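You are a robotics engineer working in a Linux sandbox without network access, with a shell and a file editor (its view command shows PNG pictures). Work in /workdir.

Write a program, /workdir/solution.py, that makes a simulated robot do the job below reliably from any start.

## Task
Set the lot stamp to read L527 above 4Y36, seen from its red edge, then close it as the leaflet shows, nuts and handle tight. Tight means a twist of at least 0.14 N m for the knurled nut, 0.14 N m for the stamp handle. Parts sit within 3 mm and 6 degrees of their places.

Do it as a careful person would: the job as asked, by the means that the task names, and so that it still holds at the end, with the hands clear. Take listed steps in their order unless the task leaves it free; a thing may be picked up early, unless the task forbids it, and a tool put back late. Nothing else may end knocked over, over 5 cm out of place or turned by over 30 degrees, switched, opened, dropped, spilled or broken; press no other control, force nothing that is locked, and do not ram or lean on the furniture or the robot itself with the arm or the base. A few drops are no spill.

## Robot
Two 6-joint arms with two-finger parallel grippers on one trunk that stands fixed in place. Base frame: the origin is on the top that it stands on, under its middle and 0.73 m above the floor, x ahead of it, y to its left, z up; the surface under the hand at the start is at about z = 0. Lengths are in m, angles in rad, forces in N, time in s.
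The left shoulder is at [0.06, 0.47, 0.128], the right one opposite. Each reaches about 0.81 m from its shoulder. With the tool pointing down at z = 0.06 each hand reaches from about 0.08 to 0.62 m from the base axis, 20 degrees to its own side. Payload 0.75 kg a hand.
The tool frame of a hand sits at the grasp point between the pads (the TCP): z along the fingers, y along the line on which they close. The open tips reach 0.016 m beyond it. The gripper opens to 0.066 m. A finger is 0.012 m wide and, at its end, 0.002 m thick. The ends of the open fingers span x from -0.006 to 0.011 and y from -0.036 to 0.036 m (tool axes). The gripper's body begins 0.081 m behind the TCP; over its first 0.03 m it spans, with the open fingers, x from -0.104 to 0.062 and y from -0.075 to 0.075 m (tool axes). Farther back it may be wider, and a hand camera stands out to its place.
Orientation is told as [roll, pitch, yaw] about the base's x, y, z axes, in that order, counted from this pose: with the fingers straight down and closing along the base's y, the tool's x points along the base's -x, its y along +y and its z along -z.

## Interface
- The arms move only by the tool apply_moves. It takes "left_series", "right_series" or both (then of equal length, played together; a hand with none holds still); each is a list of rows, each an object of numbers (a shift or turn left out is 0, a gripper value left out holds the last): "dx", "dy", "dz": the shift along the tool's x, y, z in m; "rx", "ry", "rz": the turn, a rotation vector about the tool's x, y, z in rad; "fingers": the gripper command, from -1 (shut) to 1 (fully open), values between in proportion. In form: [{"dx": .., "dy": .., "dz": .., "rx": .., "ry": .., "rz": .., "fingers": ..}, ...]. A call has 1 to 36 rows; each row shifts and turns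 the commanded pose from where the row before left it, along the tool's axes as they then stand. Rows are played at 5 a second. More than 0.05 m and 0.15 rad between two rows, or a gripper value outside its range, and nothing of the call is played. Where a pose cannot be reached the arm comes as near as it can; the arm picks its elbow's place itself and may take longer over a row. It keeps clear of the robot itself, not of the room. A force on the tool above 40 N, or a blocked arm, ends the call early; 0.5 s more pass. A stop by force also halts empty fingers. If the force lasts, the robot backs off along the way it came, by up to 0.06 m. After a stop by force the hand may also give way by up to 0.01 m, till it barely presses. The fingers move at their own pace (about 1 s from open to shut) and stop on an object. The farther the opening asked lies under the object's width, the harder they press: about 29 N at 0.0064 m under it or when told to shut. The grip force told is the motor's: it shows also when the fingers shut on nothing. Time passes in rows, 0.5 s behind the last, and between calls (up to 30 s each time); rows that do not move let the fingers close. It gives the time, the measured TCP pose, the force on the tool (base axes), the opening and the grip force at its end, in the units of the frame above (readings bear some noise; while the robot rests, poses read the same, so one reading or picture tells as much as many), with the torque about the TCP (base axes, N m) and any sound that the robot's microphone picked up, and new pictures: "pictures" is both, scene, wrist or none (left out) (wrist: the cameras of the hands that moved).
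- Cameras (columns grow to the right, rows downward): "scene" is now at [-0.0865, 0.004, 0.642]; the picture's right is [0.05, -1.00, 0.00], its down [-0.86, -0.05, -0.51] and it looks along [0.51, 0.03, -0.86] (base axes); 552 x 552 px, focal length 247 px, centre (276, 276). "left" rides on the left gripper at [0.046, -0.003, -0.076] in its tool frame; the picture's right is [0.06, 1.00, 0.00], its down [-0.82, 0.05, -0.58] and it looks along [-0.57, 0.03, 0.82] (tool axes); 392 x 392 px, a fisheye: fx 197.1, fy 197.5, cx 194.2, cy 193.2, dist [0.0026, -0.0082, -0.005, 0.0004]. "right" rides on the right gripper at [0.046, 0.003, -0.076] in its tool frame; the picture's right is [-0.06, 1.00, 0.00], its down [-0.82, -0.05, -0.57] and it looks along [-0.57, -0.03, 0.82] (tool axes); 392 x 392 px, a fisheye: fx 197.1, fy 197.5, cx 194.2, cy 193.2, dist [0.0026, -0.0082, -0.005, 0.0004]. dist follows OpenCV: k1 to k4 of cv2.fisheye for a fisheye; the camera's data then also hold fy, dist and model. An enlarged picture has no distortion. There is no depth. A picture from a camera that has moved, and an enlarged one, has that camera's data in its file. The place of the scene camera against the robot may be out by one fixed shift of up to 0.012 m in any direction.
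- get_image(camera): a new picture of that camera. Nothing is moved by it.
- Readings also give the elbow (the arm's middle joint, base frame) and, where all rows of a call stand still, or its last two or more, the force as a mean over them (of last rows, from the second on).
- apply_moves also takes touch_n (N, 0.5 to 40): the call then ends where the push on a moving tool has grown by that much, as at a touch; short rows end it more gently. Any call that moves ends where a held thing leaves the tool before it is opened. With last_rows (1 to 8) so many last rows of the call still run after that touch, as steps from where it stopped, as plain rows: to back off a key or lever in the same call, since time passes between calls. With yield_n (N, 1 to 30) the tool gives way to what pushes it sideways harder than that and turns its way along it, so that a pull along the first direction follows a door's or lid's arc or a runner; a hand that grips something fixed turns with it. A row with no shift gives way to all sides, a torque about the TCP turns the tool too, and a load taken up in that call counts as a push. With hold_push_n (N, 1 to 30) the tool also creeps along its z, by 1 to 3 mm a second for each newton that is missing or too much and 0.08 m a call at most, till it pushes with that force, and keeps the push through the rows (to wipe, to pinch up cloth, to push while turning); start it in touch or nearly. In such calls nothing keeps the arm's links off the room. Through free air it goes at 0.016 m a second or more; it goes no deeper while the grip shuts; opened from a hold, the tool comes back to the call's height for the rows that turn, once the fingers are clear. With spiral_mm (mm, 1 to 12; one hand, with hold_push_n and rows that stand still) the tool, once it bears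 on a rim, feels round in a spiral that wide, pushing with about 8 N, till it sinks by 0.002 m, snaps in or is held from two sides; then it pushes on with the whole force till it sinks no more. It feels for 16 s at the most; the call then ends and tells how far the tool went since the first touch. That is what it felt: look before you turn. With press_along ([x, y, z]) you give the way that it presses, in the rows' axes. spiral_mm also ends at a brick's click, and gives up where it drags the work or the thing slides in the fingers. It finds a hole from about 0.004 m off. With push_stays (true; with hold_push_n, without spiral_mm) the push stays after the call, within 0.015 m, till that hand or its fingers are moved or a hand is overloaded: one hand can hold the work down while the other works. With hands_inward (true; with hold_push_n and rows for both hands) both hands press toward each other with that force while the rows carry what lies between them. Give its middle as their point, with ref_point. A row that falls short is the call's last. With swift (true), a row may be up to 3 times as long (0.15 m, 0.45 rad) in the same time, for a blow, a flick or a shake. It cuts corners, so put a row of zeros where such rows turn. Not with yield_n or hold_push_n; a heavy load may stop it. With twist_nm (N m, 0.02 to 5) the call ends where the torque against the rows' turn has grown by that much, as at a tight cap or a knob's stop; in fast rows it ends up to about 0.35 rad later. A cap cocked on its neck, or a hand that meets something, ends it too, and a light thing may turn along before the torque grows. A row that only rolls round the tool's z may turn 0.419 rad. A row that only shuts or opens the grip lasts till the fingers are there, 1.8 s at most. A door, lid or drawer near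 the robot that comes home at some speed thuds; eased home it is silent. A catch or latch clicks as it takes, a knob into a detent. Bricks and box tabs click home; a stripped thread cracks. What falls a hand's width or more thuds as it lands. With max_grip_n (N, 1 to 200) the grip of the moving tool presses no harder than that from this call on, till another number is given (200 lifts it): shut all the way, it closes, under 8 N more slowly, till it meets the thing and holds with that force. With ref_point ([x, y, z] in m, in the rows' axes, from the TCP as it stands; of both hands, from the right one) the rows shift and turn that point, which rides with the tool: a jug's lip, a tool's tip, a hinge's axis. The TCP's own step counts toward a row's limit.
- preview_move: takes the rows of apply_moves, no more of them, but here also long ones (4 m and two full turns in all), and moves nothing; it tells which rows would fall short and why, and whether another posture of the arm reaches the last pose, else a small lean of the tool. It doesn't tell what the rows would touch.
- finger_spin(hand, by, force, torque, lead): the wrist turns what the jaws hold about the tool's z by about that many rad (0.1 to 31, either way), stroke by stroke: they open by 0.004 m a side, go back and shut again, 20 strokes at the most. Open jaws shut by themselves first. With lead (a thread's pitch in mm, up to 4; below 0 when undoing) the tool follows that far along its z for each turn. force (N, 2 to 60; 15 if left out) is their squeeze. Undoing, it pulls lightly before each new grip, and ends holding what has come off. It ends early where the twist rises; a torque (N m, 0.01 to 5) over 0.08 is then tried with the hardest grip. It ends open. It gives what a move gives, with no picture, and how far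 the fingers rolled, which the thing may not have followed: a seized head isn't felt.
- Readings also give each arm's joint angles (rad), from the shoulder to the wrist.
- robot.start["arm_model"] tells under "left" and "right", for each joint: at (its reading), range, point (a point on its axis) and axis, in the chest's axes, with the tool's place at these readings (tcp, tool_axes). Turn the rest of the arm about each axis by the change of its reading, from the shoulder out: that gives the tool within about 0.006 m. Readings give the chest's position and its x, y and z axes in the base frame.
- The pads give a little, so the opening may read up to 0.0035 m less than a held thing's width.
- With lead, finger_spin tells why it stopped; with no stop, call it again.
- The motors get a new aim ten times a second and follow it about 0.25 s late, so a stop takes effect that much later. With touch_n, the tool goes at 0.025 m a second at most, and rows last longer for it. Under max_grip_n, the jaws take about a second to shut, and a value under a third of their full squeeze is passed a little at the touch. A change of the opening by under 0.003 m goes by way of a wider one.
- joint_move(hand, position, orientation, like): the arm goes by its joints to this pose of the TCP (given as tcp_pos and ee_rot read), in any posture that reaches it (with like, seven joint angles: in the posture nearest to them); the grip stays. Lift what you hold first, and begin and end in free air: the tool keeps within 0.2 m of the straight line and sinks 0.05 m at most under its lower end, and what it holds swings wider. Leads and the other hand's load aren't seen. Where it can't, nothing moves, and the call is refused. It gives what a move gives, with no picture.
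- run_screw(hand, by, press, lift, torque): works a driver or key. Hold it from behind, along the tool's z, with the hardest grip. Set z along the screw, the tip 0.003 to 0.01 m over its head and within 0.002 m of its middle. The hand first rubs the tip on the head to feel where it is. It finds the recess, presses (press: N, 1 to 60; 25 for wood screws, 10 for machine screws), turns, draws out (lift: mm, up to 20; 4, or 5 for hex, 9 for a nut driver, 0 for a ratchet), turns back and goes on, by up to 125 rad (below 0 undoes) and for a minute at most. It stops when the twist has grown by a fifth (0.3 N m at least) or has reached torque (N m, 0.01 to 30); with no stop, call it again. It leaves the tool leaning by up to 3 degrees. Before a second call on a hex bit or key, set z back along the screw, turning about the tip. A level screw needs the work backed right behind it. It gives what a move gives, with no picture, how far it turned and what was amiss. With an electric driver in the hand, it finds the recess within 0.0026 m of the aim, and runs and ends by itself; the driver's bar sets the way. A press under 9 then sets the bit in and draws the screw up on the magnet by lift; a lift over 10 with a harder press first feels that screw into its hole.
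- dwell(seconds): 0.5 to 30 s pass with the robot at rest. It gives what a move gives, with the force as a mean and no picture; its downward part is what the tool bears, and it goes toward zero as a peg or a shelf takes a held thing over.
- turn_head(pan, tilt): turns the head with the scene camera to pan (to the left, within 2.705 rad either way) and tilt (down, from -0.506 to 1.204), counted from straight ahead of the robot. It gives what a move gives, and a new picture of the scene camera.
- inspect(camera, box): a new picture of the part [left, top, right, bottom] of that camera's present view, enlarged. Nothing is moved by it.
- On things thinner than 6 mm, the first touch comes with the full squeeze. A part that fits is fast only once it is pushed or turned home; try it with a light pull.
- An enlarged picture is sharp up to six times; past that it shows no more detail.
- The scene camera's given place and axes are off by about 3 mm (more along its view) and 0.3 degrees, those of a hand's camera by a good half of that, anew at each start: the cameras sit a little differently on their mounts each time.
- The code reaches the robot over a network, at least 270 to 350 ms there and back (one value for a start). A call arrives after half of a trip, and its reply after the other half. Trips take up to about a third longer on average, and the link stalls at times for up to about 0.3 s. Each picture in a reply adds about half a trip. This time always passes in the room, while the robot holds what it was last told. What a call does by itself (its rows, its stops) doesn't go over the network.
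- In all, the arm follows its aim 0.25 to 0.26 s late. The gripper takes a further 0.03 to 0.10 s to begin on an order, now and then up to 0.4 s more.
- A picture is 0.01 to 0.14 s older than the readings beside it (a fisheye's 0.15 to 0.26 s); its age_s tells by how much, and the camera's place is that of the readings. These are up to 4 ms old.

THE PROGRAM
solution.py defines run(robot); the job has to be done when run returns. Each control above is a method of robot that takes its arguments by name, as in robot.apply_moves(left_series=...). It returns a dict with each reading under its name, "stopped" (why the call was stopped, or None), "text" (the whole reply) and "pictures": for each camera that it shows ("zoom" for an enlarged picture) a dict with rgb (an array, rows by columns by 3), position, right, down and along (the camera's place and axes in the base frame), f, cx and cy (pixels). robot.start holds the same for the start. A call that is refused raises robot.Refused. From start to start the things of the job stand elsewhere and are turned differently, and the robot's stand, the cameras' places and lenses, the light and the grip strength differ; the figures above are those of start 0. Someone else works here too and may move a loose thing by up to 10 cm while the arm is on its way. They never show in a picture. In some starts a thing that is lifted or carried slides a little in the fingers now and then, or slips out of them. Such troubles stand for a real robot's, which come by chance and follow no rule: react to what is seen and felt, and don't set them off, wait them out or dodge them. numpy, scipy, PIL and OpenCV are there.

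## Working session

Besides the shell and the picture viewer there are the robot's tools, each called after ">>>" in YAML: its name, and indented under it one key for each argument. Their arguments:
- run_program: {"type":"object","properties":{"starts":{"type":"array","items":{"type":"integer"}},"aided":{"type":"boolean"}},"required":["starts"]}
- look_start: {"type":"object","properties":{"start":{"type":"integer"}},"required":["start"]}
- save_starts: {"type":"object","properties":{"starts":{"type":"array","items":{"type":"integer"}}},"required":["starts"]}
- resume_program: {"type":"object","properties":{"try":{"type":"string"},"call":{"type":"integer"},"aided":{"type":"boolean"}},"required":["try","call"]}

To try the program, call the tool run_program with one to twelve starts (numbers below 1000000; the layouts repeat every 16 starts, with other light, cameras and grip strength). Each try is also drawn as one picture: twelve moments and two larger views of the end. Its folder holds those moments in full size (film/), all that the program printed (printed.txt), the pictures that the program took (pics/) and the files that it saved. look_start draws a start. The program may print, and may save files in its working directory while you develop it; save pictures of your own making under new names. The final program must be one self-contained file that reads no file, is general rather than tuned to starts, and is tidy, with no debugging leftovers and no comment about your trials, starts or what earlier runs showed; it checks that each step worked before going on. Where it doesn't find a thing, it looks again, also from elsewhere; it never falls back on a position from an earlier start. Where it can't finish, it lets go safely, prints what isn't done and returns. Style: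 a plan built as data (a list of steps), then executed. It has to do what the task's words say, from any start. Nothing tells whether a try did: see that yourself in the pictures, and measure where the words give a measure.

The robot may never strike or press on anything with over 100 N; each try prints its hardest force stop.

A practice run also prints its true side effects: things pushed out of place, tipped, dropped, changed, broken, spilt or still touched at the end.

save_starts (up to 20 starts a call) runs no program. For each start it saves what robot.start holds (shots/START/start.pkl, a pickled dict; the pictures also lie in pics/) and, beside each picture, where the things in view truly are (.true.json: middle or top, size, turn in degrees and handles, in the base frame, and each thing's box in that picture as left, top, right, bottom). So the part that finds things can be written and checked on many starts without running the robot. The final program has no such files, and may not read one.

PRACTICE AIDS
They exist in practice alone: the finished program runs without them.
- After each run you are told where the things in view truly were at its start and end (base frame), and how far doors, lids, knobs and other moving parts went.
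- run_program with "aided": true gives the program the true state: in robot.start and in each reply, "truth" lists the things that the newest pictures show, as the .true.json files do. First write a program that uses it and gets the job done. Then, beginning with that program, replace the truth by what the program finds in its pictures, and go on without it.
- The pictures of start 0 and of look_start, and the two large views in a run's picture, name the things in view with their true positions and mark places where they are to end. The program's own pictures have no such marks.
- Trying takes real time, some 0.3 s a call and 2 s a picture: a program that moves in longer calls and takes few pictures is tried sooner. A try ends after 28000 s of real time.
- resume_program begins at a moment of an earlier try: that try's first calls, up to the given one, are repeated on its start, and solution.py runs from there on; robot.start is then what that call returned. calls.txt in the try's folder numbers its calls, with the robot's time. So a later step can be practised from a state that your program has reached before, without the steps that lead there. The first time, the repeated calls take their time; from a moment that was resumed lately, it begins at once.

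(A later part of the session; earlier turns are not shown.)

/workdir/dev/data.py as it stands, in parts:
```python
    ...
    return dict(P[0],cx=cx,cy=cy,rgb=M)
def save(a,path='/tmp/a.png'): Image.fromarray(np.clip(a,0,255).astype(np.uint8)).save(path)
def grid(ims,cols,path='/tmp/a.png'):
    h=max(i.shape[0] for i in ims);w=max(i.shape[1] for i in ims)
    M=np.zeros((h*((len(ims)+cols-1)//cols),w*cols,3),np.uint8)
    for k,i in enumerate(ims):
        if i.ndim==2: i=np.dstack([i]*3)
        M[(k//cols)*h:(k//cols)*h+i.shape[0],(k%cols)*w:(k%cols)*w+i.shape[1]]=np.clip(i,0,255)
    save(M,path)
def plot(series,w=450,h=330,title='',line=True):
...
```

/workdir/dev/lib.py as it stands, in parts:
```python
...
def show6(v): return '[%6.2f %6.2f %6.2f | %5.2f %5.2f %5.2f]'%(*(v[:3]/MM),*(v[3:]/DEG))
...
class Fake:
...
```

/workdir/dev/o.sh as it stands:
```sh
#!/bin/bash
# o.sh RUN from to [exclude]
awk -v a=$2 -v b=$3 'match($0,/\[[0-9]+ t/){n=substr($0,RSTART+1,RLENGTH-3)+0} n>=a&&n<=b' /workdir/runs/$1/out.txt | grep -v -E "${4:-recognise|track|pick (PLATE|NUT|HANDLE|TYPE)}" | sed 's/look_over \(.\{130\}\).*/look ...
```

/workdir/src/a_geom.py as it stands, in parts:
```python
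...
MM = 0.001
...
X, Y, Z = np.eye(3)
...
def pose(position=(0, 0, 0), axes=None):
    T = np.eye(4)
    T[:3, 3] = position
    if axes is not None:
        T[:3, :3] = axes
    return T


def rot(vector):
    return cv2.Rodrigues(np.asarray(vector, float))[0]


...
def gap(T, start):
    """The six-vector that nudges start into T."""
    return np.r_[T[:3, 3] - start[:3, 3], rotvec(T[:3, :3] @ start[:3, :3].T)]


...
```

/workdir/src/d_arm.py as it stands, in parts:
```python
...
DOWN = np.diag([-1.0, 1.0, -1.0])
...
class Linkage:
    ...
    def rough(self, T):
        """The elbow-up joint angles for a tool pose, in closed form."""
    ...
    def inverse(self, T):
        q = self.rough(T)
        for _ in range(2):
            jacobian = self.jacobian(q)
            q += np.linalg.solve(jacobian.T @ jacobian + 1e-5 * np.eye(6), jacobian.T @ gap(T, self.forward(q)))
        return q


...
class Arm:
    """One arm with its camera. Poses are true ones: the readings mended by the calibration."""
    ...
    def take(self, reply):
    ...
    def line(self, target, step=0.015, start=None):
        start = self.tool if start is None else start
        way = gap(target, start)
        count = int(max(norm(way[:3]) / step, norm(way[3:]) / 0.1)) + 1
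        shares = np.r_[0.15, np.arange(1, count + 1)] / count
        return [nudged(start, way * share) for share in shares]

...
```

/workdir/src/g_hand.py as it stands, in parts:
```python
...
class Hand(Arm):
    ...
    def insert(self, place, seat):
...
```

```bash
cd /workdir/dev; sed -n 296,330p ../runs/018_start69/out.txt | cut -c1-250; python3 pc.py 018_start69 740 775 nut v
```

```text
    [702 t1294] track NUT m0.64 n96 [-0.63 -4.74 -0.25 | 0.01 -0.00 0.01]
   [707 t1305] stroke True roll 2.60 left 1.08 z 35.3 o19.2 F[ 2.1 11.9  0.8] M0.00 true knurled n [103. -50.  43.] y48 t0
    [711 t1313] track NUT m0.68 n95 [-0.46 -3.42 0.32 | 0.02 -0.01 0.02]
   [716 t1325] stroke True roll 2.60 left 0.79 z 35.4 o19.5 F[ 2.  15.4  0.4] M0.01 true knurled n [103. -54.  43.] y-42 t0
    [720 t1333] track NUT m0.69 n94 [-0.68 -4.07 -0.04 | 0.01 0.00 0.01]
   [725 t1345] stroke True roll 2.60 left 0.51 z 35.0 o19.2 F[ 1.  17.5  3.1] M0.02 true knurled n [102. -59.  42.] y-132 t0
    [729 t1353] track NUT m0.68 n89 [-0.77 -4.92 -0.20 | -0.01 0.00 -0.01]
   [734 t1365] stroke True roll 2.60 left 0.22 z 34.5 o19.5 F[ 2.  19.   5.4] M0.02 true knurled n [101. -62.  42.] y138 t0
    [738 t1373] track NUT m0.67 n87 [-0.32 -3.35 -0.04 | 0.01 -0.01 0.01]
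   [743 t1382] stroke True roll 1.22 left 0.15 z 34.4 o19.2 F[-3.1 13.8  6.2] M0.01 true knurled n [101. -63.  42.] y127 t0
== [746 t1388] run down the second nut cpu 80
    [748 t1393] recognise NUT m0.69 n88 [-0.46 -1.99 3.51 | 0.00 -0.05 0.00]
    [748 t1393] recognise NUT m0.24 n112 [11.90 7.15 -2.00 | 0.04 0.02 -122.40]
   [748 t1393] scout right nut [433. -32.  10.] y0 t0 true knurled n [435. -32.   7.] y-115 t0
   [748 t1393] first_leg nut [433. -32.  10.] y0 t0 right c0.6 side 8 lean 0,0 FIT
    [750 t1396] pick NUT m0.69 n100 [0.44 -0.08 -0.09 | 0.25 -0.04 0.03]
    [752 t1398] pick NUT m0.65 n101 [-0.24 0.25 0.16 | 0.07 -0.24 -0.10]
Could not run down the second nut: the fingers did not get round the nut.
   [762 t1414] take right hand out of reach, approached as far as the arm can: row 1 (row 1: the arm can't take that pose from this posture; short by 0.0 m and 0.07 rad)
Could not run down the second nut: the right arm fell short of its aim.
   [765 t1419] take right hand out of reach, approached as far as the arm can: row 1 (row 1: the arm can't take that pose from this posture; short by 0.0 m and 0.07 rad)
Could not run down the second nut: the right arm fell short of its aim.
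   [767 t1422] take stops so far: 1, the hardest at 47 N stopped in row 2 (right hand): the force on the tool passed its limit at 47 N (the readings are from after the stop); the commanded pose is now the measured one
Could not run down the second nut: the right arm stopped in row 2 (right hand): the force on the tool passed its limit at 47 N (the readings are from after the stop); the commanded pose is now the measured one.
   [768 t1424] take stops so far: 1, the hardest at 47 N
   [769 t1425] take stops so far: 1, the hardest at 47 N
   [770 t1427] take stops so far: 1, the hardest at 47 N
   [771 t1430] take stops so far: 1, the hardest at 47 N
   [772 t1431] take stops so far: 1, the hardest at 47 N
   [773 t1439] take stops so far: 1, the hardest at 47 N
   [791 t1440] look_over frame [152. -92.  27.] y-29 t0; handle [ 381. -401.   37.] y-0 t0; nut [432. -29.   6.] y0 t0; type M [246. 307.  24.] y-89 t0; type 9 [331. 187.  24.] y-90 t0; type 8 [331. 247.  24.] y-90 t0
   [792 t1470] take stops so far: 1, the hardest at 47 N
    [793 t1470] recognise NUT m0.68 n87 [-0.41 -1.81 3.69 | 0.14 0.06 0.00]
    [793 t1470] recognise NUT m0.23 n112 [13.63 5.53 -2.41 | 0.26 0.10 -136.51]
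   [793 t1470] scout right nut [431. -31.  10.] y0 t0 true knurled n [434. -31.   7.] y-114 t0
740 2 pad [ 98.5 -66.   41.6] roll 0.78 o36.5 M-0.02 [ -1. -11.  11.] [101. -62.  42.] y138 t0 
741 2 pad [ 98.9 -65.3  41.8] roll 0.78 o36.5 M-0.09 [ -2. -11.  13.] [101. -62.  42.] y138 t0 
742 2 pad [ 96.3 -62.5  41.7] roll 0.78 o19.5 M-0.04 [-2. -7. 11.] [101. -63.  42.] y150 t0 
743 7 pad [ 95.7 -61.4  41.7] roll 1.22 o19.2 M0.01 [-3. 14.  6.] [101. -63.  42.] y127 t0 
744 2 pad [ 95.8 -61.4  41.7] roll 1.22 o19.2 M0.00 [ 0. 10. 15.] [101. -63.  42.] y127 t0 
745 2 pad [ 95.6 -61.2  42.1] roll 1.22 o31.2 M0.02 [ 1. -1. -1.] [101. -63.  42.] y127 t0 
746 8 pad [ 97.6 -66.1  67.4] roll 1.21 o31.2 M-0.02 [-0. -2. -6.] [101. -63.  42.] y127 t0 
747 23 pad [430.9 -49.   75.2] roll -0.02 o50.3 M-0.02 [5. 5. 1.] [435. -32.   7.] y-115 t0 
    748 recognise NUT 0.69 [432.98 -31.63   3.51]
    748 recognise NUT 0.24 [437.92 -23.93   9.  ]
749 6 pad [423.8 -42.   10.7] roll -0.18 o38.2 M-0.02 [-10. -13.   1.] [435. -32.   7.] y-115 t0 
    750 pick NUT 0.69 [433.42 -31.71   3.41]
751 5 pad [428.7 -41.7  12.8] roll -0.19 o38.2 M-0.03 [-1. -2. -2.] [435. -32.   7.] y-115 t0 
    752 pick NUT 0.65 [433.18 -31.47   3.57]
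753 5 pad [428.3 -42.1  10.2] roll -0.18 o38.5 M-0.02 [-2. -4.  6.] [435. -32.   7.] y-115 t0 
754 2 pad [428.2 -42.   10.3] roll -0.18 o38.5 M-0.01 [-12. -15.   4.] [435. -32.   7.] y-115 t0 
755 2 pad [427.9 -41.7  10.4] roll -0.18 o38.5 M-0.02 [-4. -7.  1.] [435. -32.   7.] y-115 t0 
756 4 pad [428.  -38.    9.7] roll -0.16 o37.7 M-0.35 [-16. -20.  24.] [435. -32.   7.] y-115 t0 
757 2 pad [428.5 -37.5   9.7] roll -0.17 o38.0 M-0.23 [-17. -20.  19.] [435. -32.   7.] y-115 t0 
758 2 pad [428.6 -37.5   9.7] roll -0.17 o38.0 M-0.30 [ -9. -11.  22.] [435. -32.   7.] y-115 t0 
759 2 pad [428.4 -37.7   9.8] roll -0.18 o38.0 M-0.28 [-15. -19.  20.] [435. -32.   7.] y-115 t0 
760 5 pad [428.5 -37.7   9.8] roll -0.18 o38.0 M-0.27 [-15. -16.  20.] [435. -32.   7.] y-115 t0 
761 2 pad [428.1 -37.9   9.8] roll -0.20 o38.5 M0.14 [13. 16. 17.] [435. -32.   7.] y-115 t0 
762 2 pad [424.8 -35.8  10.3] roll -0.19 o50.0 M-0.08 [4. 7. 3.] [435. -32.   7.] y-115 t0 
763 5 pad [424.9 -35.8  10.3] roll -0.19 o50.0 M-0.09 [4. 7. 3.] [435. -32.   7.] y-115 t0 
764 2 pad [425.  -36.    9.7] roll -0.19 o50.0 M-0.29 [ 3.  5. 30.] [435. -32.   7.] y-115 t0 
765 2 pad [423.  -35.8  10.5] roll -0.19 o62.2 M-0.01 [-6. -8. -2.] [435. -32.   7.] y-115 t0 
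766 5 pad [423.4 -35.7  10.8] roll -0.19 o62.2 M-0.02 [-4. -6. -2.] [435. -32.   7.] y-115 t0 
767 2 pad [424.2 -34.2  10.3] roll -0.22 o62.2 M0.01 [3. 2. 3.] [435. -32.   7.] y-115 t0 ): the force on the to
768 5 pad [424.3 -34.3  10.3] roll -0.22 o62.2 M0.02 [2. 2. 1.] [435. -32.   7.] y-115 t0 
769 2 pad [424.4 -33.   10.1] roll -0.22 o62.2 M-0.13 [ -9. -16.   7.] [435. -32.   7.] y-115 t0 
770 2 pad [423.8 -32.   10.4] roll -0.21 o65.8 M-0.03 [4. 8. 4.] [435. -32.   7.] y-115 t0 
771 8 pad [419.5 -30.4  33.5] roll -0.22 o66.0 M0.01 [ 2.  1. -3.] [435. -32.   7.] y-115 t0 
772 0 pad [413.3 -29.5  13.4] roll -0.22 o66.0 M-0.02 [ -9. -11.  -0.] [435. -32.   7.] y-115 t0 
773 35 pad [ 244.1 -581.3  280.4] roll -0.56 o66.0 M-0.01 [ 6. -3.  3.] [101. -63.  42.] y127 t0 
```

```bash
cd /workdir/dev; cat > t44.py <<'E'
from pc import *
run,a,b,name=sys.argv[1],int(sys.argv[2]),int(sys.argv[3]),sys.argv[4]
L=log(run);h=Arm(Fake(L),name);cmd=h.reading
for nm,k,r in L:
    if nm=='joint_move' and k['hand']==name:
        cmd=pose(k['position'],Rotation.from_euler('xyz',k['orientation']).as_matrix()@DOWN);h.take(r)
    elif nm=='apply_moves' and name+'_series' in k:
        for row in k[name+'_series']:
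            cmd=cmd@pose([row.get(x,0) for x in('dx','dy','dz')],rot([row.get(x,0) for x in('rx','ry','rz')]))
        h.take(r)
        if r['stopped']:cmd=h.reading
    else:continue
    if a<=r['n']<=b:print(r['n'],nm[:5],len(k.get(name+'_series',[])),(h.reading[:3,3]/MM).round(1),show6(gap(cmd,h.reading)),(r['stopped'] or '')[:60],' '.join(l for l in r['text'].split('\n') if not l.startswith(('time','left_','right_','chest','head','truth','left joints','right joints')))[:150])
E
python3 t44.py 018_start69 728 752 right; ./o.sh 018_start69 533 700 'zzz' | head -60
```

```text
728 apply 18 [104.  -48.6  48.1] [ -4.20  11.77   0.68 |  0.05  0.41  1.07]  
730 apply 2 [100.  -54.9  48.1] [ -3.78   8.04   8.87 |  0.94  0.45  0.53]  
731 apply 2 [100.  -55.   47.9] [  0.50  11.85  -1.02 |  0.01  0.33 -0.06]  
732 apply 2 [100.2 -54.6  47.9] [  2.43  12.22  -0.91 |  0.08  0.30 -0.16]  
733 apply 2 [ 99.8 -52.8  48.4] [  2.83  10.42  -1.41 | -0.07 -0.06  0.12]  
734 apply 17 [ 99.2 -58.   48. ] [ -2.12   4.26   4.09 | -0.55  0.44  0.22]  
735 apply 2 [ 99.2 -58.1  48. ] [ -0.74   6.11   0.38 | -0.25  0.37  0.17]  
736 apply 2 [ 97.7 -58.9  48.5] [  0.76   6.91  -0.12 | -0.07  0.27  0.11]  
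737 apply 19 [ 99.  -54.   47.8] [ -0.13  12.45  -1.06 |  0.09  0.10  0.81]  
739 apply 2 [101.2 -59.   48.1] [  3.87   7.25   5.98 |  0.69  0.01 -0.03]  
740 apply 2 [101.4 -58.9  47.9] [ -0.81  12.31  -3.05 | -0.25  0.06  0.34]  
741 apply 2 [101.8 -58.2  48.1] [ -1.50  12.47  -4.23 | -0.32  0.04  0.30]  
742 apply 2 [ 99.1 -55.5  48. ] [  1.20   9.77  -4.13 | -0.77 -0.04  0.24]  
743 apply 7 [ 99.3 -56.   48.1] [  5.95   2.21   0.64 | -1.19 -0.31 -0.34]  
744 apply 2 [ 99.4 -56.   48.1] [  0.41   5.33  -2.71 | -0.61  0.31  0.07]  
745 apply 2 [ 99.2 -55.8  48.5] [  0.61   5.13  -3.11 | -0.58  0.20  0.24]  
746 apply 8 [101.6 -60.2  73.7] [  1.58  14.25  19.46 |  2.63 -0.03 -0.15]  
747 apply 23 [435.  -41.4  79.5] [  1.59  11.37  17.16 |  1.56 -1.31  0.33]  
749 apply 6 [427.1 -34.2  14.6] [  0.79  14.81   7.74 |  0.82 -0.61  0.84]  
751 apply 5 [431.8 -34.2  16.9] [  4.81  15.72  23.39 |  1.85 -1.61  0.18]  
[533] sits PLATE m0.82 n206 [-0.16 1.28 1.28 | 0.02 -0.17 -0.02]
[533] sits True back plate true stamp bac [160. -65.  45.] y-29 t0
== [533] run down the first nut cpu 75
[535] recognise NUT m0.78 n85 [-0.35 -2.01 3.30 | -0.34 -0.64 -0.01]
[535] recognise NUT m0.23 n111 [2.30 -2.94 3.15 | -0.13 0.65 23.65]
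[535] scout right nut [395. -75.  10.] y-0 t1  [397. -75.   7.] y-170 t0
[535] first_leg nut [395. -75.  10.] y-0 t1 right c0.2 side 8 lean 1,0 FIT
[537] pick NUT m0.75 n87 [-0.08 0.25 -0.21 | 0.09 0.08 0.05]
[539] pick NUT m0.74 n87 [0.12 -0.09 -0.51 | 0.16 0.09 0.12]
[544] pick o20.8 F[-1.1 -0.7 -5.3] M-0.02[-1.01 -0.01 -1.40 | 0.10 -0.13 -0.55]
[546] examine_held NUT m0.85 n64 [0.22 -0.05 0.31 | -0.13 0.03 0.00]
[547] examine_stamp PLATE m0.69 n176 [0.53 1.00 0.82 | 0.07 0.01 -0.21]
[548] sight STUD m0.52 n82 [-0.49 -1.04 0.00 | -0.01 -0.01 -0.00]
[553] aim [0.27 0.02 0.00 | -0.22 -0.17 0.11] z1.7
[555] push_home nut True [-0.11 -0.09 6.80 | -0.64 -0.11 0.21] o20.8 F[ 0.1 -0.9 11.8] M-0.01
[559] examine_stamp PLATE m0.76 n212 [-0.04 0.01 1.30 | 0.01 -0.03 0.24]
[560] sits NUT m0.65 n87 [-0.55 -0.99 0.22 | -0.25 0.03 -0.00]
[560] sits True nut  [106. -37.  47.] y-110 t0
[562] track NUT m0.63 n87 [-1.05 -1.27 0.13 | -0.01 0.00 -0.01]
[564] track NUT m0.74 n96 [-0.10 -0.06 -0.18 | 0.01 -0.01 0.01]
[569] stroke True roll 2.60 left 5.71 z 39.7 o19.5 F[ 2.8  7.5 -3.7] M0.02  [106. -37.  47.] y139 t0
[573] track NUT m0.71 n97 [0.16 0.19 -0.06 | 0.01 -0.01 0.01]
[576] stroke True roll 2.60 left 5.42 z 39.3 o19.5 F[ 2.4  7.8 -0.8] M-0.02  [106. -37.  47.] y48 t0
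[580] track NUT m0.66 n97 [-0.04 -0.07 0.34 | 0.01 -0.01 0.01]
[584] stroke True roll 2.60 left 5.13 z 39.4 o19.5 F[ 1.7 10.5  0.7] M0.03  [106. -37.  47.] y-42 t0
[588] track NUT m0.67 n96 [0.11 -0.18 -0.09 | 0.01 -0.00 0.01]
[593] stroke True roll 2.60 left 4.84 z 39.0 o19.5 F[ 1.6  6.5 -4.3] M0.04  [106. -37.  46.] y-133 t0
[597] track NUT m0.68 n96 [-0.17 -0.16 0.06 | 0.01 -0.01 0.01]
[602] stroke True roll 2.60 left 4.55 z 38.7 o19.8 F[ 0.8 10.  -0.4] M0.03  [105. -37.  46.] y137 t0
[606] track NUT m0.68 n95 [-0.04 -0.08 0.07 | 0.02 -0.01 0.02]
[611] stroke True roll 2.59 left 4.26 z 38.5 o19.5 F[ 1.   9.5 -2.3] M0.03  [105. -37.  46.] y48 t0
[615] track NUT m0.67 n96 [0.12 -0.30 -0.07 | 0.02 -0.01 0.02]
[619] stroke True roll 2.60 left 3.97 z 38.2 o20.5 F[ 0.5  9.6 -3.8] M0.01  [105. -38.  46.] y-54 t0
[623] track NUT m0.66 n97 [-0.20 0.05 0.06 | 0.01 0.01 0.01]
[628] stroke True roll 2.60 left 3.69 z 37.9 o20.8 F[ 2.2 12.4  0.4] M-0.04  [105. -38.  45.] y-158 t0
[632] track NUT m0.67 n95 [-0.23 -0.21 0.00 | 0.00 0.01 0.01]
[637] stroke True roll 2.59 left 3.40 z 37.7 o19.5 F[ 1.8 11.8 -2.4] M0.03  [105. -38.  45.] y94 t0
[641] track NUT m0.66 n96 [0.37 0.16 -0.11 | 0.00 -0.00 0.00]
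[646] stroke True roll 2.60 left 3.11 z 37.3 o19.5 F[ 1.4  9.7 -4.3] M0.02  [105. -38.  45.] y3 t0
[650] track NUT m0.69 n98 [0.12 -0.17 0.10 | 0.02 -0.00 0.02]
[655] stroke True roll 2.60 left 2.82 z 37.1 o19.5 F[-0.7  6.9 -7.6] M0.07  [105. -38.  44.] y-87 t0
[659] track NUT m0.65 n97 [-0.45 -0.66 0.12 | 0.01 0.00 0.02]
[662] stroke True roll 2.60 left 2.53 z 36.9 o20.5 F[1.6 6.3 0.1] M0.02  [105. -39.  44.] y171 t0
[666] track NUT m0.67 n96 [0.11 -0.08 0.23 | 0.00 -0.00 0.00]
[671] stroke True roll 2.60 left 2.24 z 36.8 o20.8 F[ 2.5  9.7 -0.1] M0.03  [105. -39.  44.] y67 t0
[675] track NUT m0.67 n96 [0.10 -0.29 -0.31 | 0.02 -0.00 0.02]
[680] stroke True roll 2.60 left 1.95 z 36.2 o19.5 F[ 0.6 12.8 -1.4] M0.06  [105. -40.  44.] y-42 t0
[684] track NUT m0.70 n96 [-0.44 -1.31 0.02 | 0.01 -0.01 0.01]
[689] stroke True roll 2.60 left 1.66 z 36.0 o19.5 F[ 1.6 12.2  0.5] M0.05  [104. -42.  43.] y-132 t0
[693] track NUT m0.70 n95 [-0.67 -1.92 0.18 | 0.01 -0.01 0.01]
[698] stroke True roll 2.60 left 1.37 z 35.9 o19.2 F[ 0.3 14.1 -2.7] M0.05  [104. -47.  43.] y138 t0
```

```bash
cd /workdir/dev; cat > t45.py <<'E'
from pc import *
import matplotlib;matplotlib.use('Agg');import matplotlib.pyplot as plt
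runs=sys.argv[1:]
fig,ax=plt.subplots(len(runs),2,figsize=(16,3.2*len(runs)),squeeze=False)
for i,run in enumerate(runs):
  L=log(run)
  for j,name in enumerate(('left','right')):
    h=Arm(Fake(L),name);cmd=h.reading;D=[]
    for nm,k,r in L:
        if nm=='joint_move' and k['hand']==name:
            cmd=pose(k['position'],Rotation.from_euler('xyz',k['orientation']).as_matrix()@DOWN);h.take(r);ax[i,j].axvline(r['n'],c='k',lw=.5)
        elif nm=='apply_moves' and name+'_series' in k:
            for row in k[name+'_series']:
                cmd=cmd@pose([row.get(x,0) for x in('dx','dy','dz')],rot([row.get(x,0) for x in('rx','ry','rz')]))
            h.take(r)
            if r['stopped']:cmd=h.reading;ax[i,j].axvline(r['n'],c='r',lw=.5)
        else:continue
        D.append(np.r_[r['n'],(h.links.inverse(cmd)-h.q)*1e3])
    D=np.array(D)
    for c in range(6):ax[i,j].plot(D[:,0],D[:,1+c],'.',ms=3,label=str(c))
    ax[i,j].set_ylim(-60,60);ax[i,j].set_title(run+name);ax[i,j].grid()
ax[0,0].legend(ncol=6);plt.tight_layout();plt.savefig('/tmp/a.png',dpi=80)
E
python3 t45.py 018_start69 018_start64 018_start70
```

```text
Traceback (most recent call last):
  File "/workdir/dev/t45.py", line 2, in <module>
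    import matplotlib;matplotlib.use('Agg');import matplotlib.pyplot as plt
    ^^^^^^^^^^^^^^^^^
ModuleNotFoundError: No module named 'matplotlib'
```

View /tmp/a.png

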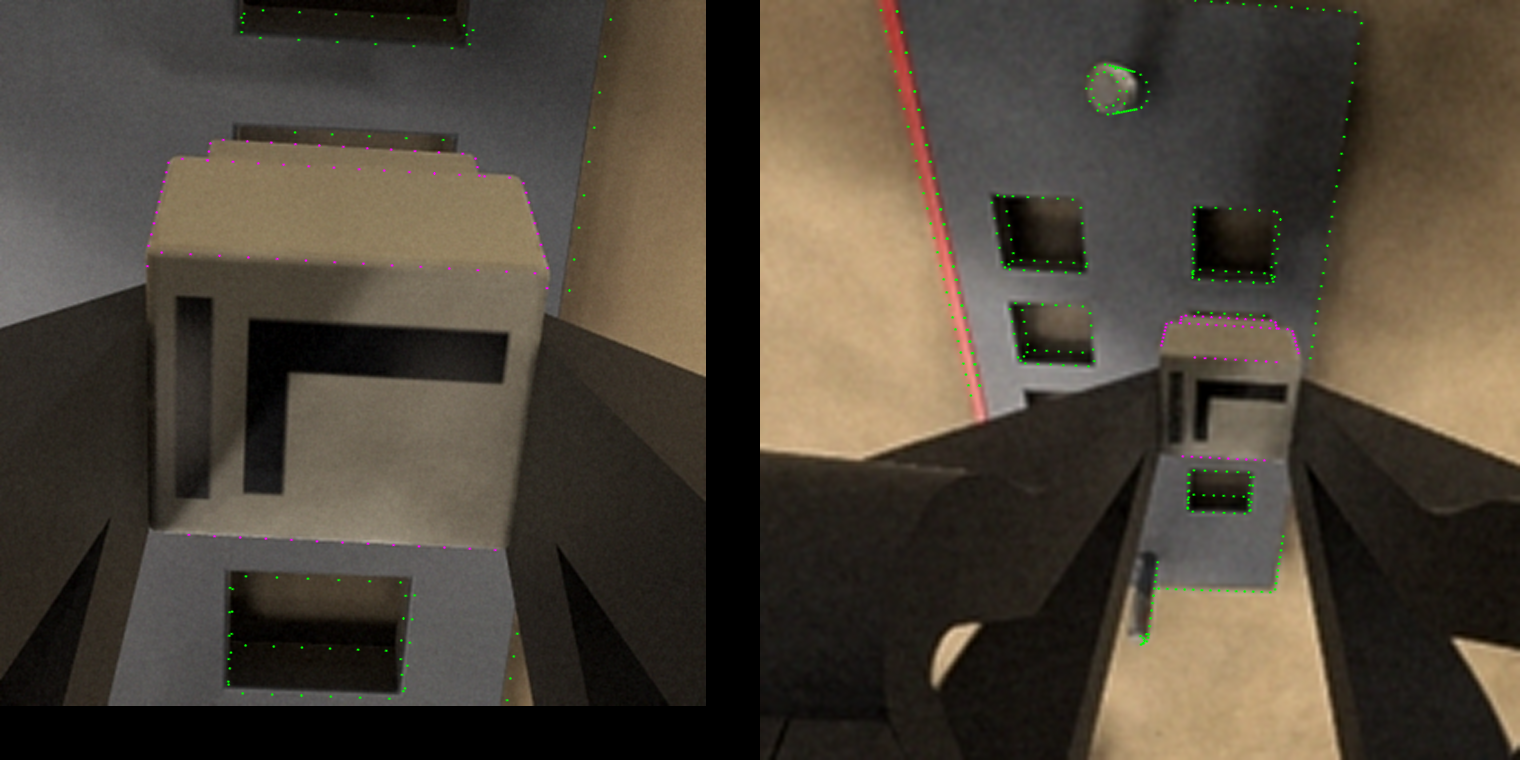

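```bash
cd /workdir/dev; cat > plot.py <<'E'
import numpy as np,cv2
COL=[(200,0,0),(0,150,0),(0,0,255),(200,0,200),(0,170,200),(120,120,120)]
def plot(x,Y,ylim,title='',size=(760,260),vlines=(),step=None):
    w,h=size;im=np.full((h,w,3),255,np.uint8);x=np.asarray(x,float);Y=np.asarray(Y,float).reshape(len(x),-1)
    x0,x1=x.min(),x.max()+1e-9
    fx=lambda v:int(30+(v-x0)/(x1-x0)*(w-40));fy=lambda v:int(np.clip(h-15-(v-ylim[0])/(ylim[1]-ylim[0])*(h-30),0,h))
    for v in np.linspace(*ylim,7):cv2.line(im,(30,fy(v)),(w,fy(v)),(220,220,220));cv2.putText(im,'%g'%round(v,2),(0,fy(v)+4),0,.35,(0,0,0))
    for v in np.linspace(x0,x1,9)[:-1]:cv2.putText(im,'%.4g'%v,(fx(v),h-2),0,.35,(0,0,0))
    for v,c in vlines:cv2.line(im,(fx(v),0),(fx(v),h),c)
    for c in range(Y.shape[1]):
        for a,b in zip(x,Y[:,c]):cv2.circle(im,(fx(a),fy(b)),1,COL[c%6],-1)
    cv2.putText(im,title,(35,11),0,.45,(0,0,0));return im
def sheet(ims,n):
    while len(ims)%n:ims.append(ims[0]*0)
    cv2.imwrite('/tmp/a.png',np.vstack([np.hstack(ims[i:i+n]) for i in range(0,len(ims),n)]))
E
cat > t45.py <<'E'
from pc import *
from plot import *
ims=[]
for run in sys.argv[1:]:
  L=log(run)
  for name in('left','right'):
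    h=Arm(Fake(L),name);cmd=h.reading;D=[];V=[]
    for nm,k,r in L:
        if nm=='joint_move' and k['hand']==name:
            cmd=pose(k['position'],Rotation.from_euler('xyz',k['orientation']).as_matrix()@DOWN);h.take(r);V.append((r['n'],(0,0,0)))
        elif nm=='apply_moves' and name+'_series' in k:
            for row in k[name+'_series']:
                cmd=cmd@pose([row.get(x,0) for x in('dx','dy','dz')],rot([row.get(x,0) for x in('rx','ry','rz')]))
            h.take(r)
            if r['stopped']:cmd=h.reading;V.append((r['n'],(150,150,255)))
        else:continue
        D.append(np.r_[r['n'],(h.links.inverse(cmd)-h.q)*1e3])
    D=np.array(D);ims.append(plot(D[:,0],D[:,1:],(-60,60),run+name+' blue green red magenta yellow grey',vlines=V))
sheet(ims,2)
E
python3 t45.py 018_start69 018_start64 018_start70
```

```text
(no output)
```

View /tmp/a.png

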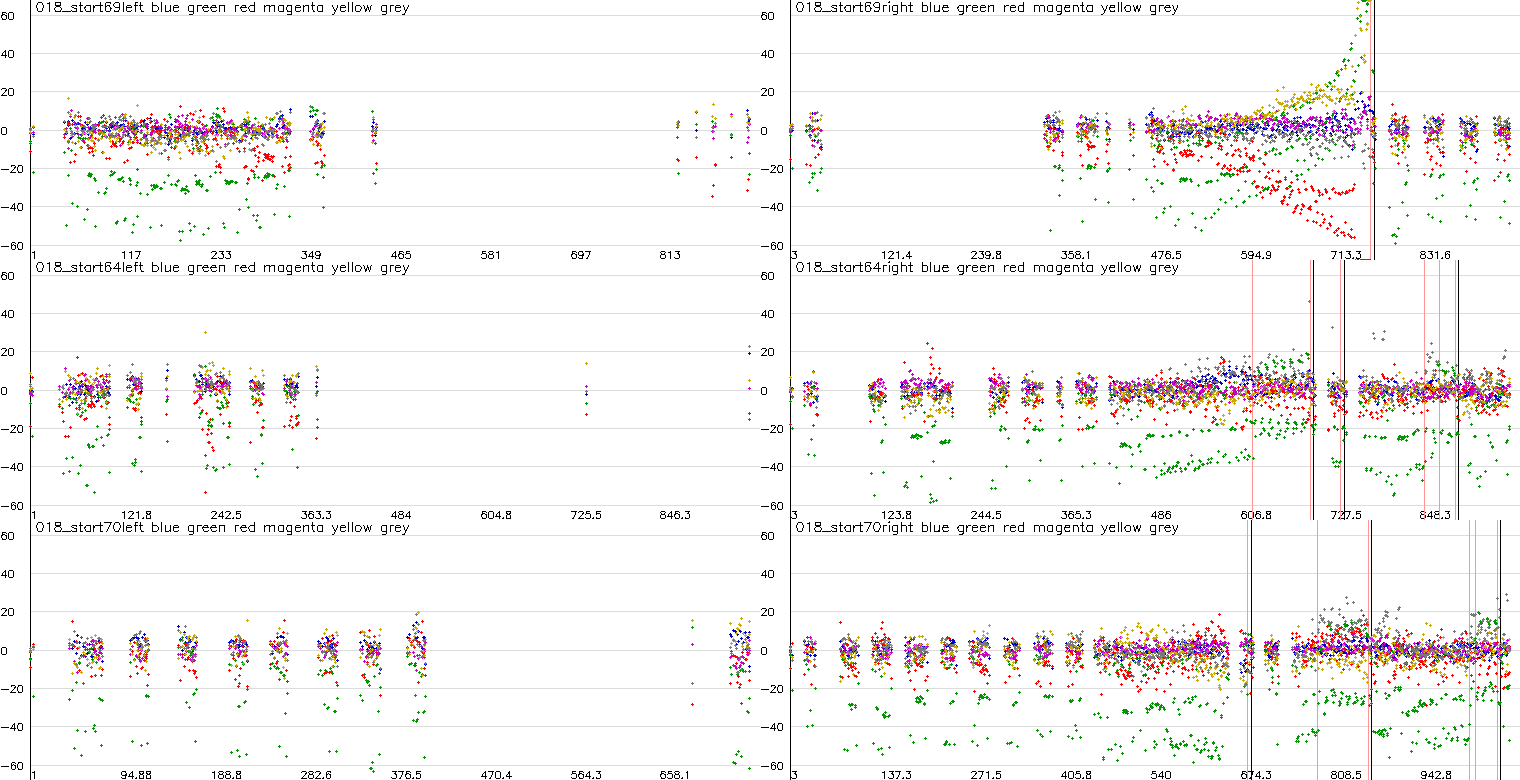

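```bash
cd /workdir/dev; sed -i 's/\[row.get(x,0) for x in(.dx.,.dy.,.dz.)\]/[round(row.get(x,0),ND) for x in("dx","dy","dz")]/; s/\[row.get(x,0) for x in(.rx.,.ry.,.rz.)\]/[round(row.get(x,0),ND) for x in("rx","ry","rz")]/; s/^ims=\[\]/ims=[];ND=int(os.environ.get("ND",9))/' t45.py; ND=4 python3 t45.py 018_start69 018_start64 018_start70; sed -n '650,654p' ../runs/018_start69/calls.txt | cut -c1-600
```

```text
650 1187.9 s inspect
651 1189.4 s apply_moves
652 1190.6 s apply_moves
653 1191.8 s apply_moves
654 1193.4 s apply_moves
```

View /tmp/a.png

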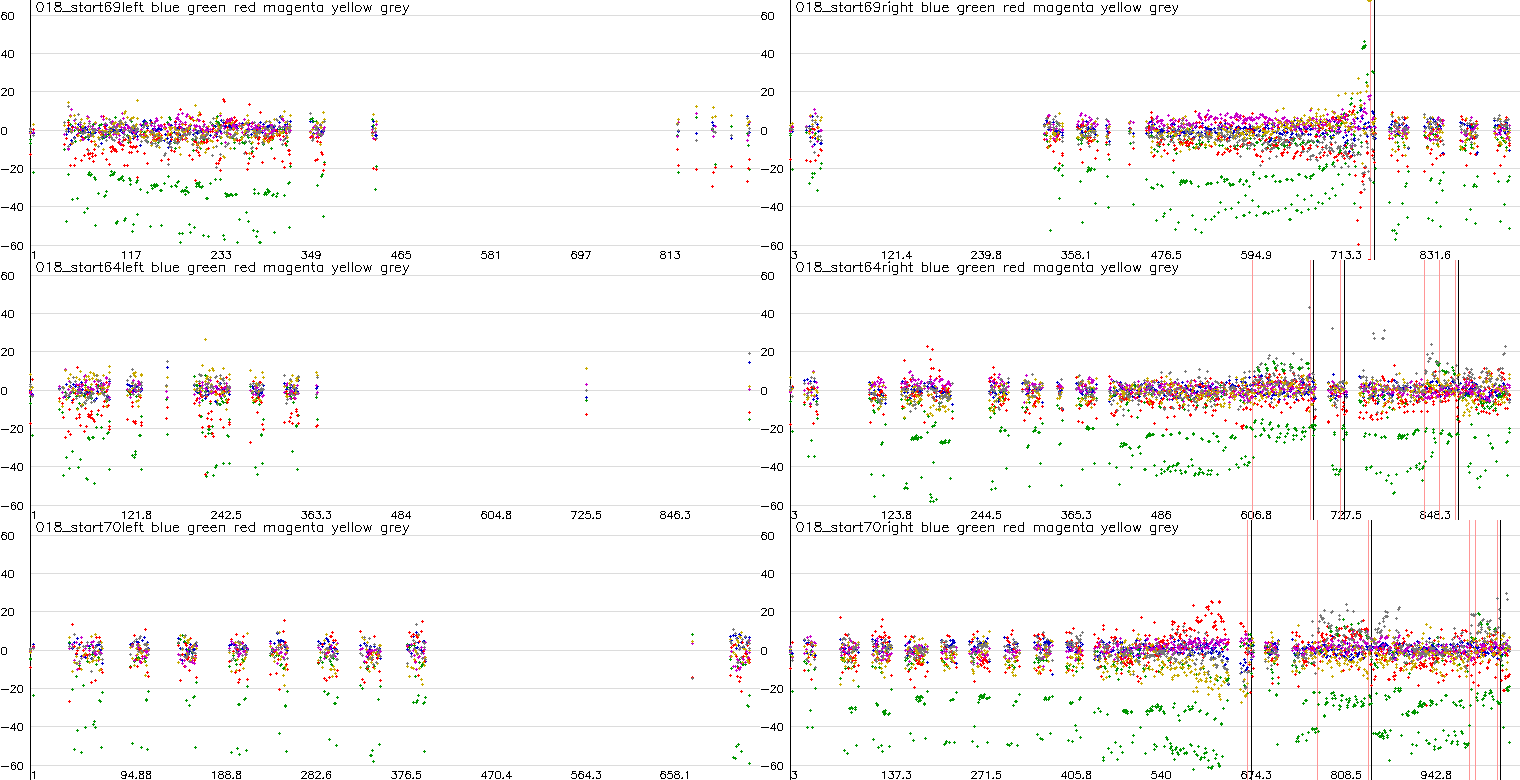

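```bash
cd /workdir/dev; cat > t46.py <<'E'
from pc import *
data=[]
for run in ['018_start69','018_start64','018_start70','018_start67','018_start75','018_start76','017_start59']:
  L=log(run)
  for name in('left','right'):
    h=Arm(Fake(L),name);seq=[]
    for nm,k,r in L:
        if nm=='joint_move' and k['hand']==name:
            h.take(r);seq.append(('set',pose(k['position'],Rotation.from_euler('xyz',k['orientation']).as_matrix()@DOWN),h.q,None,h.reading,r['n']))
        elif nm=='apply_moves' and name+'_series' in k:
            h.take(r);seq.append(('rows',np.array([[row.get(x,0) for x in('dx','dy','dz','rx','ry','rz')] for row in k[name+'_series']],float),h.q,r['stopped'],h.reading,r['n']))
    data.append((run[-2:]+name[0],h,seq))
def plain(c,R):
    for r in R:c=c@pose(r[:3],rot(r[3:]))
    return c
def series(f,h,seq):
    c=None;D=[]
    for kind,R,q,stop,rd,n in seq:
        if kind=='set':c=R
        elif c is not None:c=f(c,R)
        if stop:c=None
        if c is not None:D.append(np.r_[n,(h.links.rough(c)-h.links.rough(rd))*1e3])
    return np.array(D)
def score(f):
    out=[]
    for nm,h,seq in data:
        D=series(f,h,seq)
        if len(D)<100:continue
        S=ndimage.uniform_filter1d(D[:,[1,3,4,5,6]].clip(-60,60),40,axis=0);out.append(np.sqrt(S.var(0).mean()))
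    return np.array(out).round(1)
def dead(t,cols=slice(0,6)):
    def f(c,R):
        R=R.copy();R[:,cols]*=np.abs(R[:,cols])>t;return plain(c,R)
    return f
if __name__=='__main__':
    print([nm for nm,h,seq in data if len(series(plain,h,seq))>=100])
    for nm,f in [('plain',plain),('r4',lambda c,R:plain(c,R.round(4))),('r5',lambda c,R:plain(c,R.round(5))),('r4,3',lambda c,R:plain(c,np.c_[R[:,:3].round(4),R[:,3:].round(3)])),
             ('r4,-',lambda c,R:plain(c,np.c_[R[:,:3].round(4),R[:,3:]])),('-,3',lambda c,R:plain(c,np.c_[R[:,:3],R[:,3:].round(3)])),
             ('dead5e-5',dead(5e-5)),('dead1e-4',dead(1e-4)),('dead1e-5',dead(1e-5)),('deadr1e-3',dead(1e-3,slice(3,6)))]:
        print(nm.ljust(10),score(f))
E
python3 t46.py; python3 - <<'E'
import sys;sys.path.insert(0,'/workdir/dev')
import os;os.chdir('/workdir/dev')
from pc import *
L=log('018_start69')
np.set_printoptions(precision=3)
for nm,k,r in L:
    if nm=='apply_moves' and r['n'] in(655,658):
        print(np.array([[row.get(x,0) for x in('dx','dy','dz','rx','ry','rz')] for row in k['right_series']])*1e3)
E
```

```text
['69l', '69r', '64l', '64r', '70l', '70r', '67l', '75l', '76l']
plain      [2.6 7.5 2.  2.3 1.7 2.4 2.7 2.3 2.7]
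r4         [1.9 2.9 1.  1.7 0.9 3.  2.5 1.8 1.7]
r5         [2.6 7.6 1.9 2.3 1.7 2.3 2.6 2.4 2.7]
r4,3       [ 6.8  8.9  5.1  6.4  6.3 14.4 10.1  5.3 10.7]
r4,-       [1.7 2.8 0.8 1.6 1.  2.3 2.5 1.8 1.6]
-,3        [ 7.4  7.9  4.3  5.9  7.2 13.6 11.   5.2 11.3]
dead5e-5   [2.2 6.5 1.8 2.3 1.9 2.2 2.9 1.9 2. ]
dead1e-4   [2.1 7.1 1.9 3.2 1.8 6.9 3.6 2.4 2.2]
dead1e-5   [2.6 7.5 2.  2.3 1.7 2.7 2.7 2.2 2.7]
deadr1e-3  [ 9.  14.1  8.7 19.6  8.9 16.5 12.4 11.1 14.6]
[[ -0.843  -3.576   5.084   2.544   0.129   3.181]
 [ -2.228   1.185 -16.727 -27.932 -24.8   132.857]
 [  0.013  -0.503   0.006   0.084  -0.046 129.953]
 [  0.213  -0.38   -0.001   0.045  -0.019 129.443]
 [ -0.194  -0.587   0.008   0.075  -0.052 130.476]
 [  0.123  -0.462  -0.001   0.036  -0.003 129.732]
 [  0.066  -0.483  -0.001   0.034   0.006 129.885]
 [  0.005  -0.489  -0.001   0.036   0.015 130.04 ]
 [ -0.056  -0.479  -0.001   0.039   0.023 130.196]
 [ -0.112  -0.453  -0.001   0.044   0.03  130.349]
 [  3.083  -1.688  -0.078   0.079   0.502 122.699]
 [  0.049  -0.497  -0.007   0.067   0.076 130.011]
 [  0.051  -0.502  -0.008   0.083   0.083 130.018]
 [  0.052  -0.507  -0.009   0.101   0.086 130.025]
 [ -0.039  -0.582  -0.01    0.435  -0.388 130.032]
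 [  0.      0.      0.      0.      0.      0.   ]
 [  0.      0.      0.      0.      0.      0.   ]]
[[  -2.079    1.638    6.173    8.492  -21.171    5.681]
 [   0.017    0.553    0.017   -0.095   -0.083 -142.112]
 [   0.015    0.546    0.018   -0.075   -0.084 -140.025]
 [   0.015    0.539    0.017   -0.057   -0.08  -140.017]
 [   0.018    0.533    0.017   -0.042   -0.072 -140.008]
 [   0.214    0.433    0.011   -0.034   -0.044 -140.48 ]
 [  -0.177    0.591    0.02    -0.012   -0.058 -139.511]
 [   0.097    0.51     0.012   -0.019   -0.022 -140.128]
 [   0.027    0.521    0.012   -0.016   -0.009 -139.947]
 [  -0.043    0.513    0.012   -0.017    0.004 -139.768]
 [  -0.108    0.486    0.012   -0.021    0.017 -139.595]
 [   1.59     0.883   -0.035   -0.139    0.063  -73.712]
 [   1.521    0.998   -0.035   -0.139    0.063  -73.712]
 [   0.06     0.535    0.003   -0.062    0.041 -139.951]
 [   0.062    0.541    0.001   -0.079    0.043 -139.948]
 [  -0.       0.      -0.      -0.      -0.       0.   ]
 [   0.       0.       0.       0.       0.       0.   ]
 [   0.       0.       0.       0.       0.       0.   ]]
```

```bash
cd /workdir/dev; cat > t47.py <<'E'
from t46 import *
from plot import *
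F={'4,5':lambda c,R:plain(c,np.c_[R[:,:3].round(4),R[:,3:].round(5)]),'4,6':lambda c,R:plain(c,np.c_[R[:,:3].round(4),R[:,3:].round(6)]),
 '5>4':lambda c,R:plain(c,R.round(5).round(4)),'6>4':lambda c,R:plain(c,R.round(6).round(4))}
for k,f in F.items():print(k,score(f))
ims=[]
for nm,h,seq in data:
    if nm in('69r','64r','70r'):
        for f in (F['4,5'],F['5>4']):
            D=series(f,h,seq);ims.append(plot(D[:,0],ndimage.uniform_filter1d(D[:,1:].clip(-60,60),18,axis=0),(-45,15),nm))
sheet(ims,2)
E
python3 t47.py
```

```text
4,5 [1.7 2.8 0.8 1.6 1.  2.2 2.6 1.7 1.6]
4,6 [1.7 2.8 0.8 1.6 1.  2.3 2.5 1.8 1.6]
5>4 [2.6 4.6 1.5 2.7 1.4 4.3 3.  2.5 2. ]
6>4 [2.  2.9 1.  1.8 1.1 3.3 2.6 1.9 2. ]
```

View /tmp/a.png

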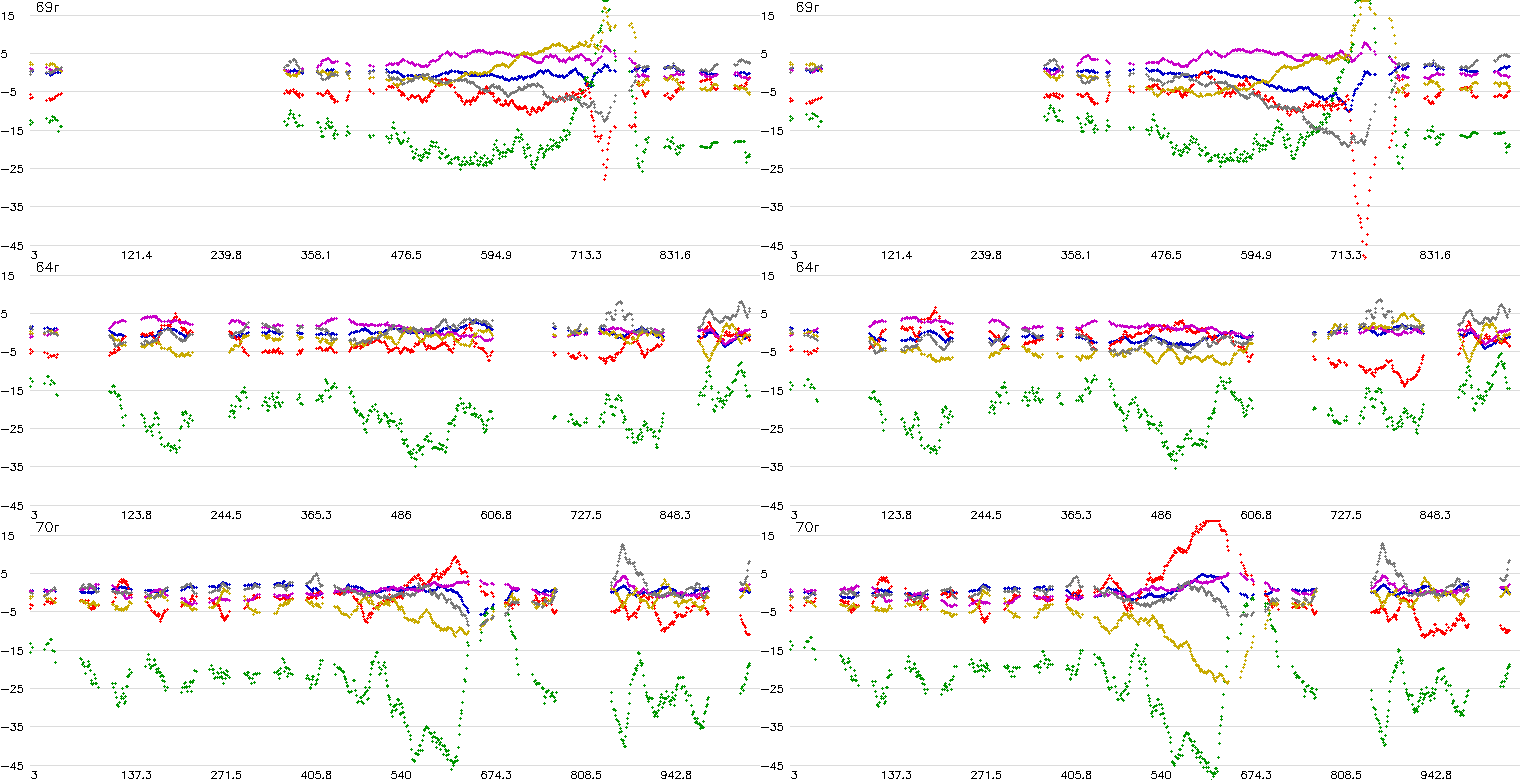

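```bash
cd /workdir/dev; cat > t48.py <<'E'
from t46 import *
def eul(nd):
    def f(c,R):
        c=plain(c,R);e=Rotation.from_matrix(c[:3,:3]@DOWN).as_euler('xyz').round(nd);return pose(c[:3,3],Rotation.from_euler('xyz',e).as_matrix()@DOWN)
    return f
def posr(nd):
    def f(c,R):
        c=plain(c,R);return pose(c[:3,3].round(nd),c[:3,:3])
    return f
H={'s4':lambda c,R:plain(c,np.c_[R[:,:3].round(4),R[:,3:]]),'r4':lambda c,R:plain(c,np.c_[R[:,:3],R[:,3:].round(4)]),'r3':lambda c,R:plain(c,np.c_[R[:,:3],R[:,3:].round(3)]),
   's5':lambda c,R:plain(c,np.c_[R[:,:3].round(5),R[:,3:]]),'e3':eul(3),'p4':posr(4)}
A=[];b=[]
for nm,h,seq in data:
    D=series(plain,h,seq)
    if len(D)<100:continue
    E=[series(f,h,seq)-D for f in H.values()]
    sets=[n for kind,R,q,stop,rd,n in seq if kind=='set'];seg=np.searchsorted(sets,D[:,0],side='right')
    for s in set(seg):
        m=(seg==s)&(D[:,0]<(700 if nm=='69r' else 9999))
        if m.sum()<60:continue
        cols=[1,4,5,6]
        b.append((D[m][:,cols]-D[m][:,cols].mean(0)).ravel());A.append(np.stack([-(e[m][:,cols]-e[m][:,cols].mean(0)).ravel() for e in E],1))
        x=np.linalg.lstsq(A[-1][:,:2],b[-1],rcond=None)[0];print(nm,m.sum(),x.round(2),A[-1].std(0).round(1))
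A=np.concatenate(A);b=np.concatenate(b);x=np.linalg.lstsq(A,b,rcond=None)[0];print(dict(zip(H,x.round(2))))
E
python3 t48.py; python3 - <<'E'
import os,sys;os.chdir('/workdir/dev');sys.path.insert(0,'.')
from pc import *
L=log('018_start70');t=0
for nm,k,r in L:
    if nm=='joint_move':print(r['n'],round(r['time']-t,1),[l for l in r['text'].split('\n') if not l.startswith(('time','left_','right_','chest','head','truth','left joints','right joints'))])
    t=r.get('time',t)
E
```

```text
69l 264 [ 0.93 -0.08] [1.5 0.6 7.8 0.1 3.9 0.3]
69r 252 [ 1.63 -0.43] [1.8 0.6 7.4 0.1 2.1 0.3]
64l 139 [1.08 0.21] [1.9 0.7 8.9 0.1 2.  0.6]
64r 313 [1.25 0.61] [1.7 0.6 7.8 0.1 1.7 0.3]
64r 74 [-0.09 -0.55] [0.4 0.2 2.7 0.1 1.2 0.3]
64r 65 [ 0.18 -5.8 ] [0.7 0.2 1.4 0.  0.8 0.4]
70l 159 [ 1.06 -0.38] [2.3 0.6 7.5 0.1 2.  0.4]
70r 361 [ 0.83 -1.84] [ 1.3  1.  12.3  0.2  2.3  0.5]
70r 127 [1.48 0.82] [0.6 0.3 4.1 0.1 1.3 0.2]
67l 282 [0.94 0.41] [1.9 0.9 8.7 0.2 2.7 0.5]
67l 142 [0.79 1.8 ] [0.8 0.7 5.9 0.1 1.4 0.4]
75l 313 [0.85 0.8 ] [1.8 0.8 6.  0.3 3.1 0.5]
76l 600 [ 1.16 -0.42] [ 1.1  0.5 17.6  0.2  2.2  0.7]
{'s4': np.float64(1.07), 'r4': np.float64(-0.14), 'r3': np.float64(0.01), 's5': np.float64(0.04), 'e3': np.float64(0.07), 'p4': np.float64(0.14)}
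1 0.9 []
3 1.1 []
691 1.1 []
870 1.1 []
1063 1.1 []
```

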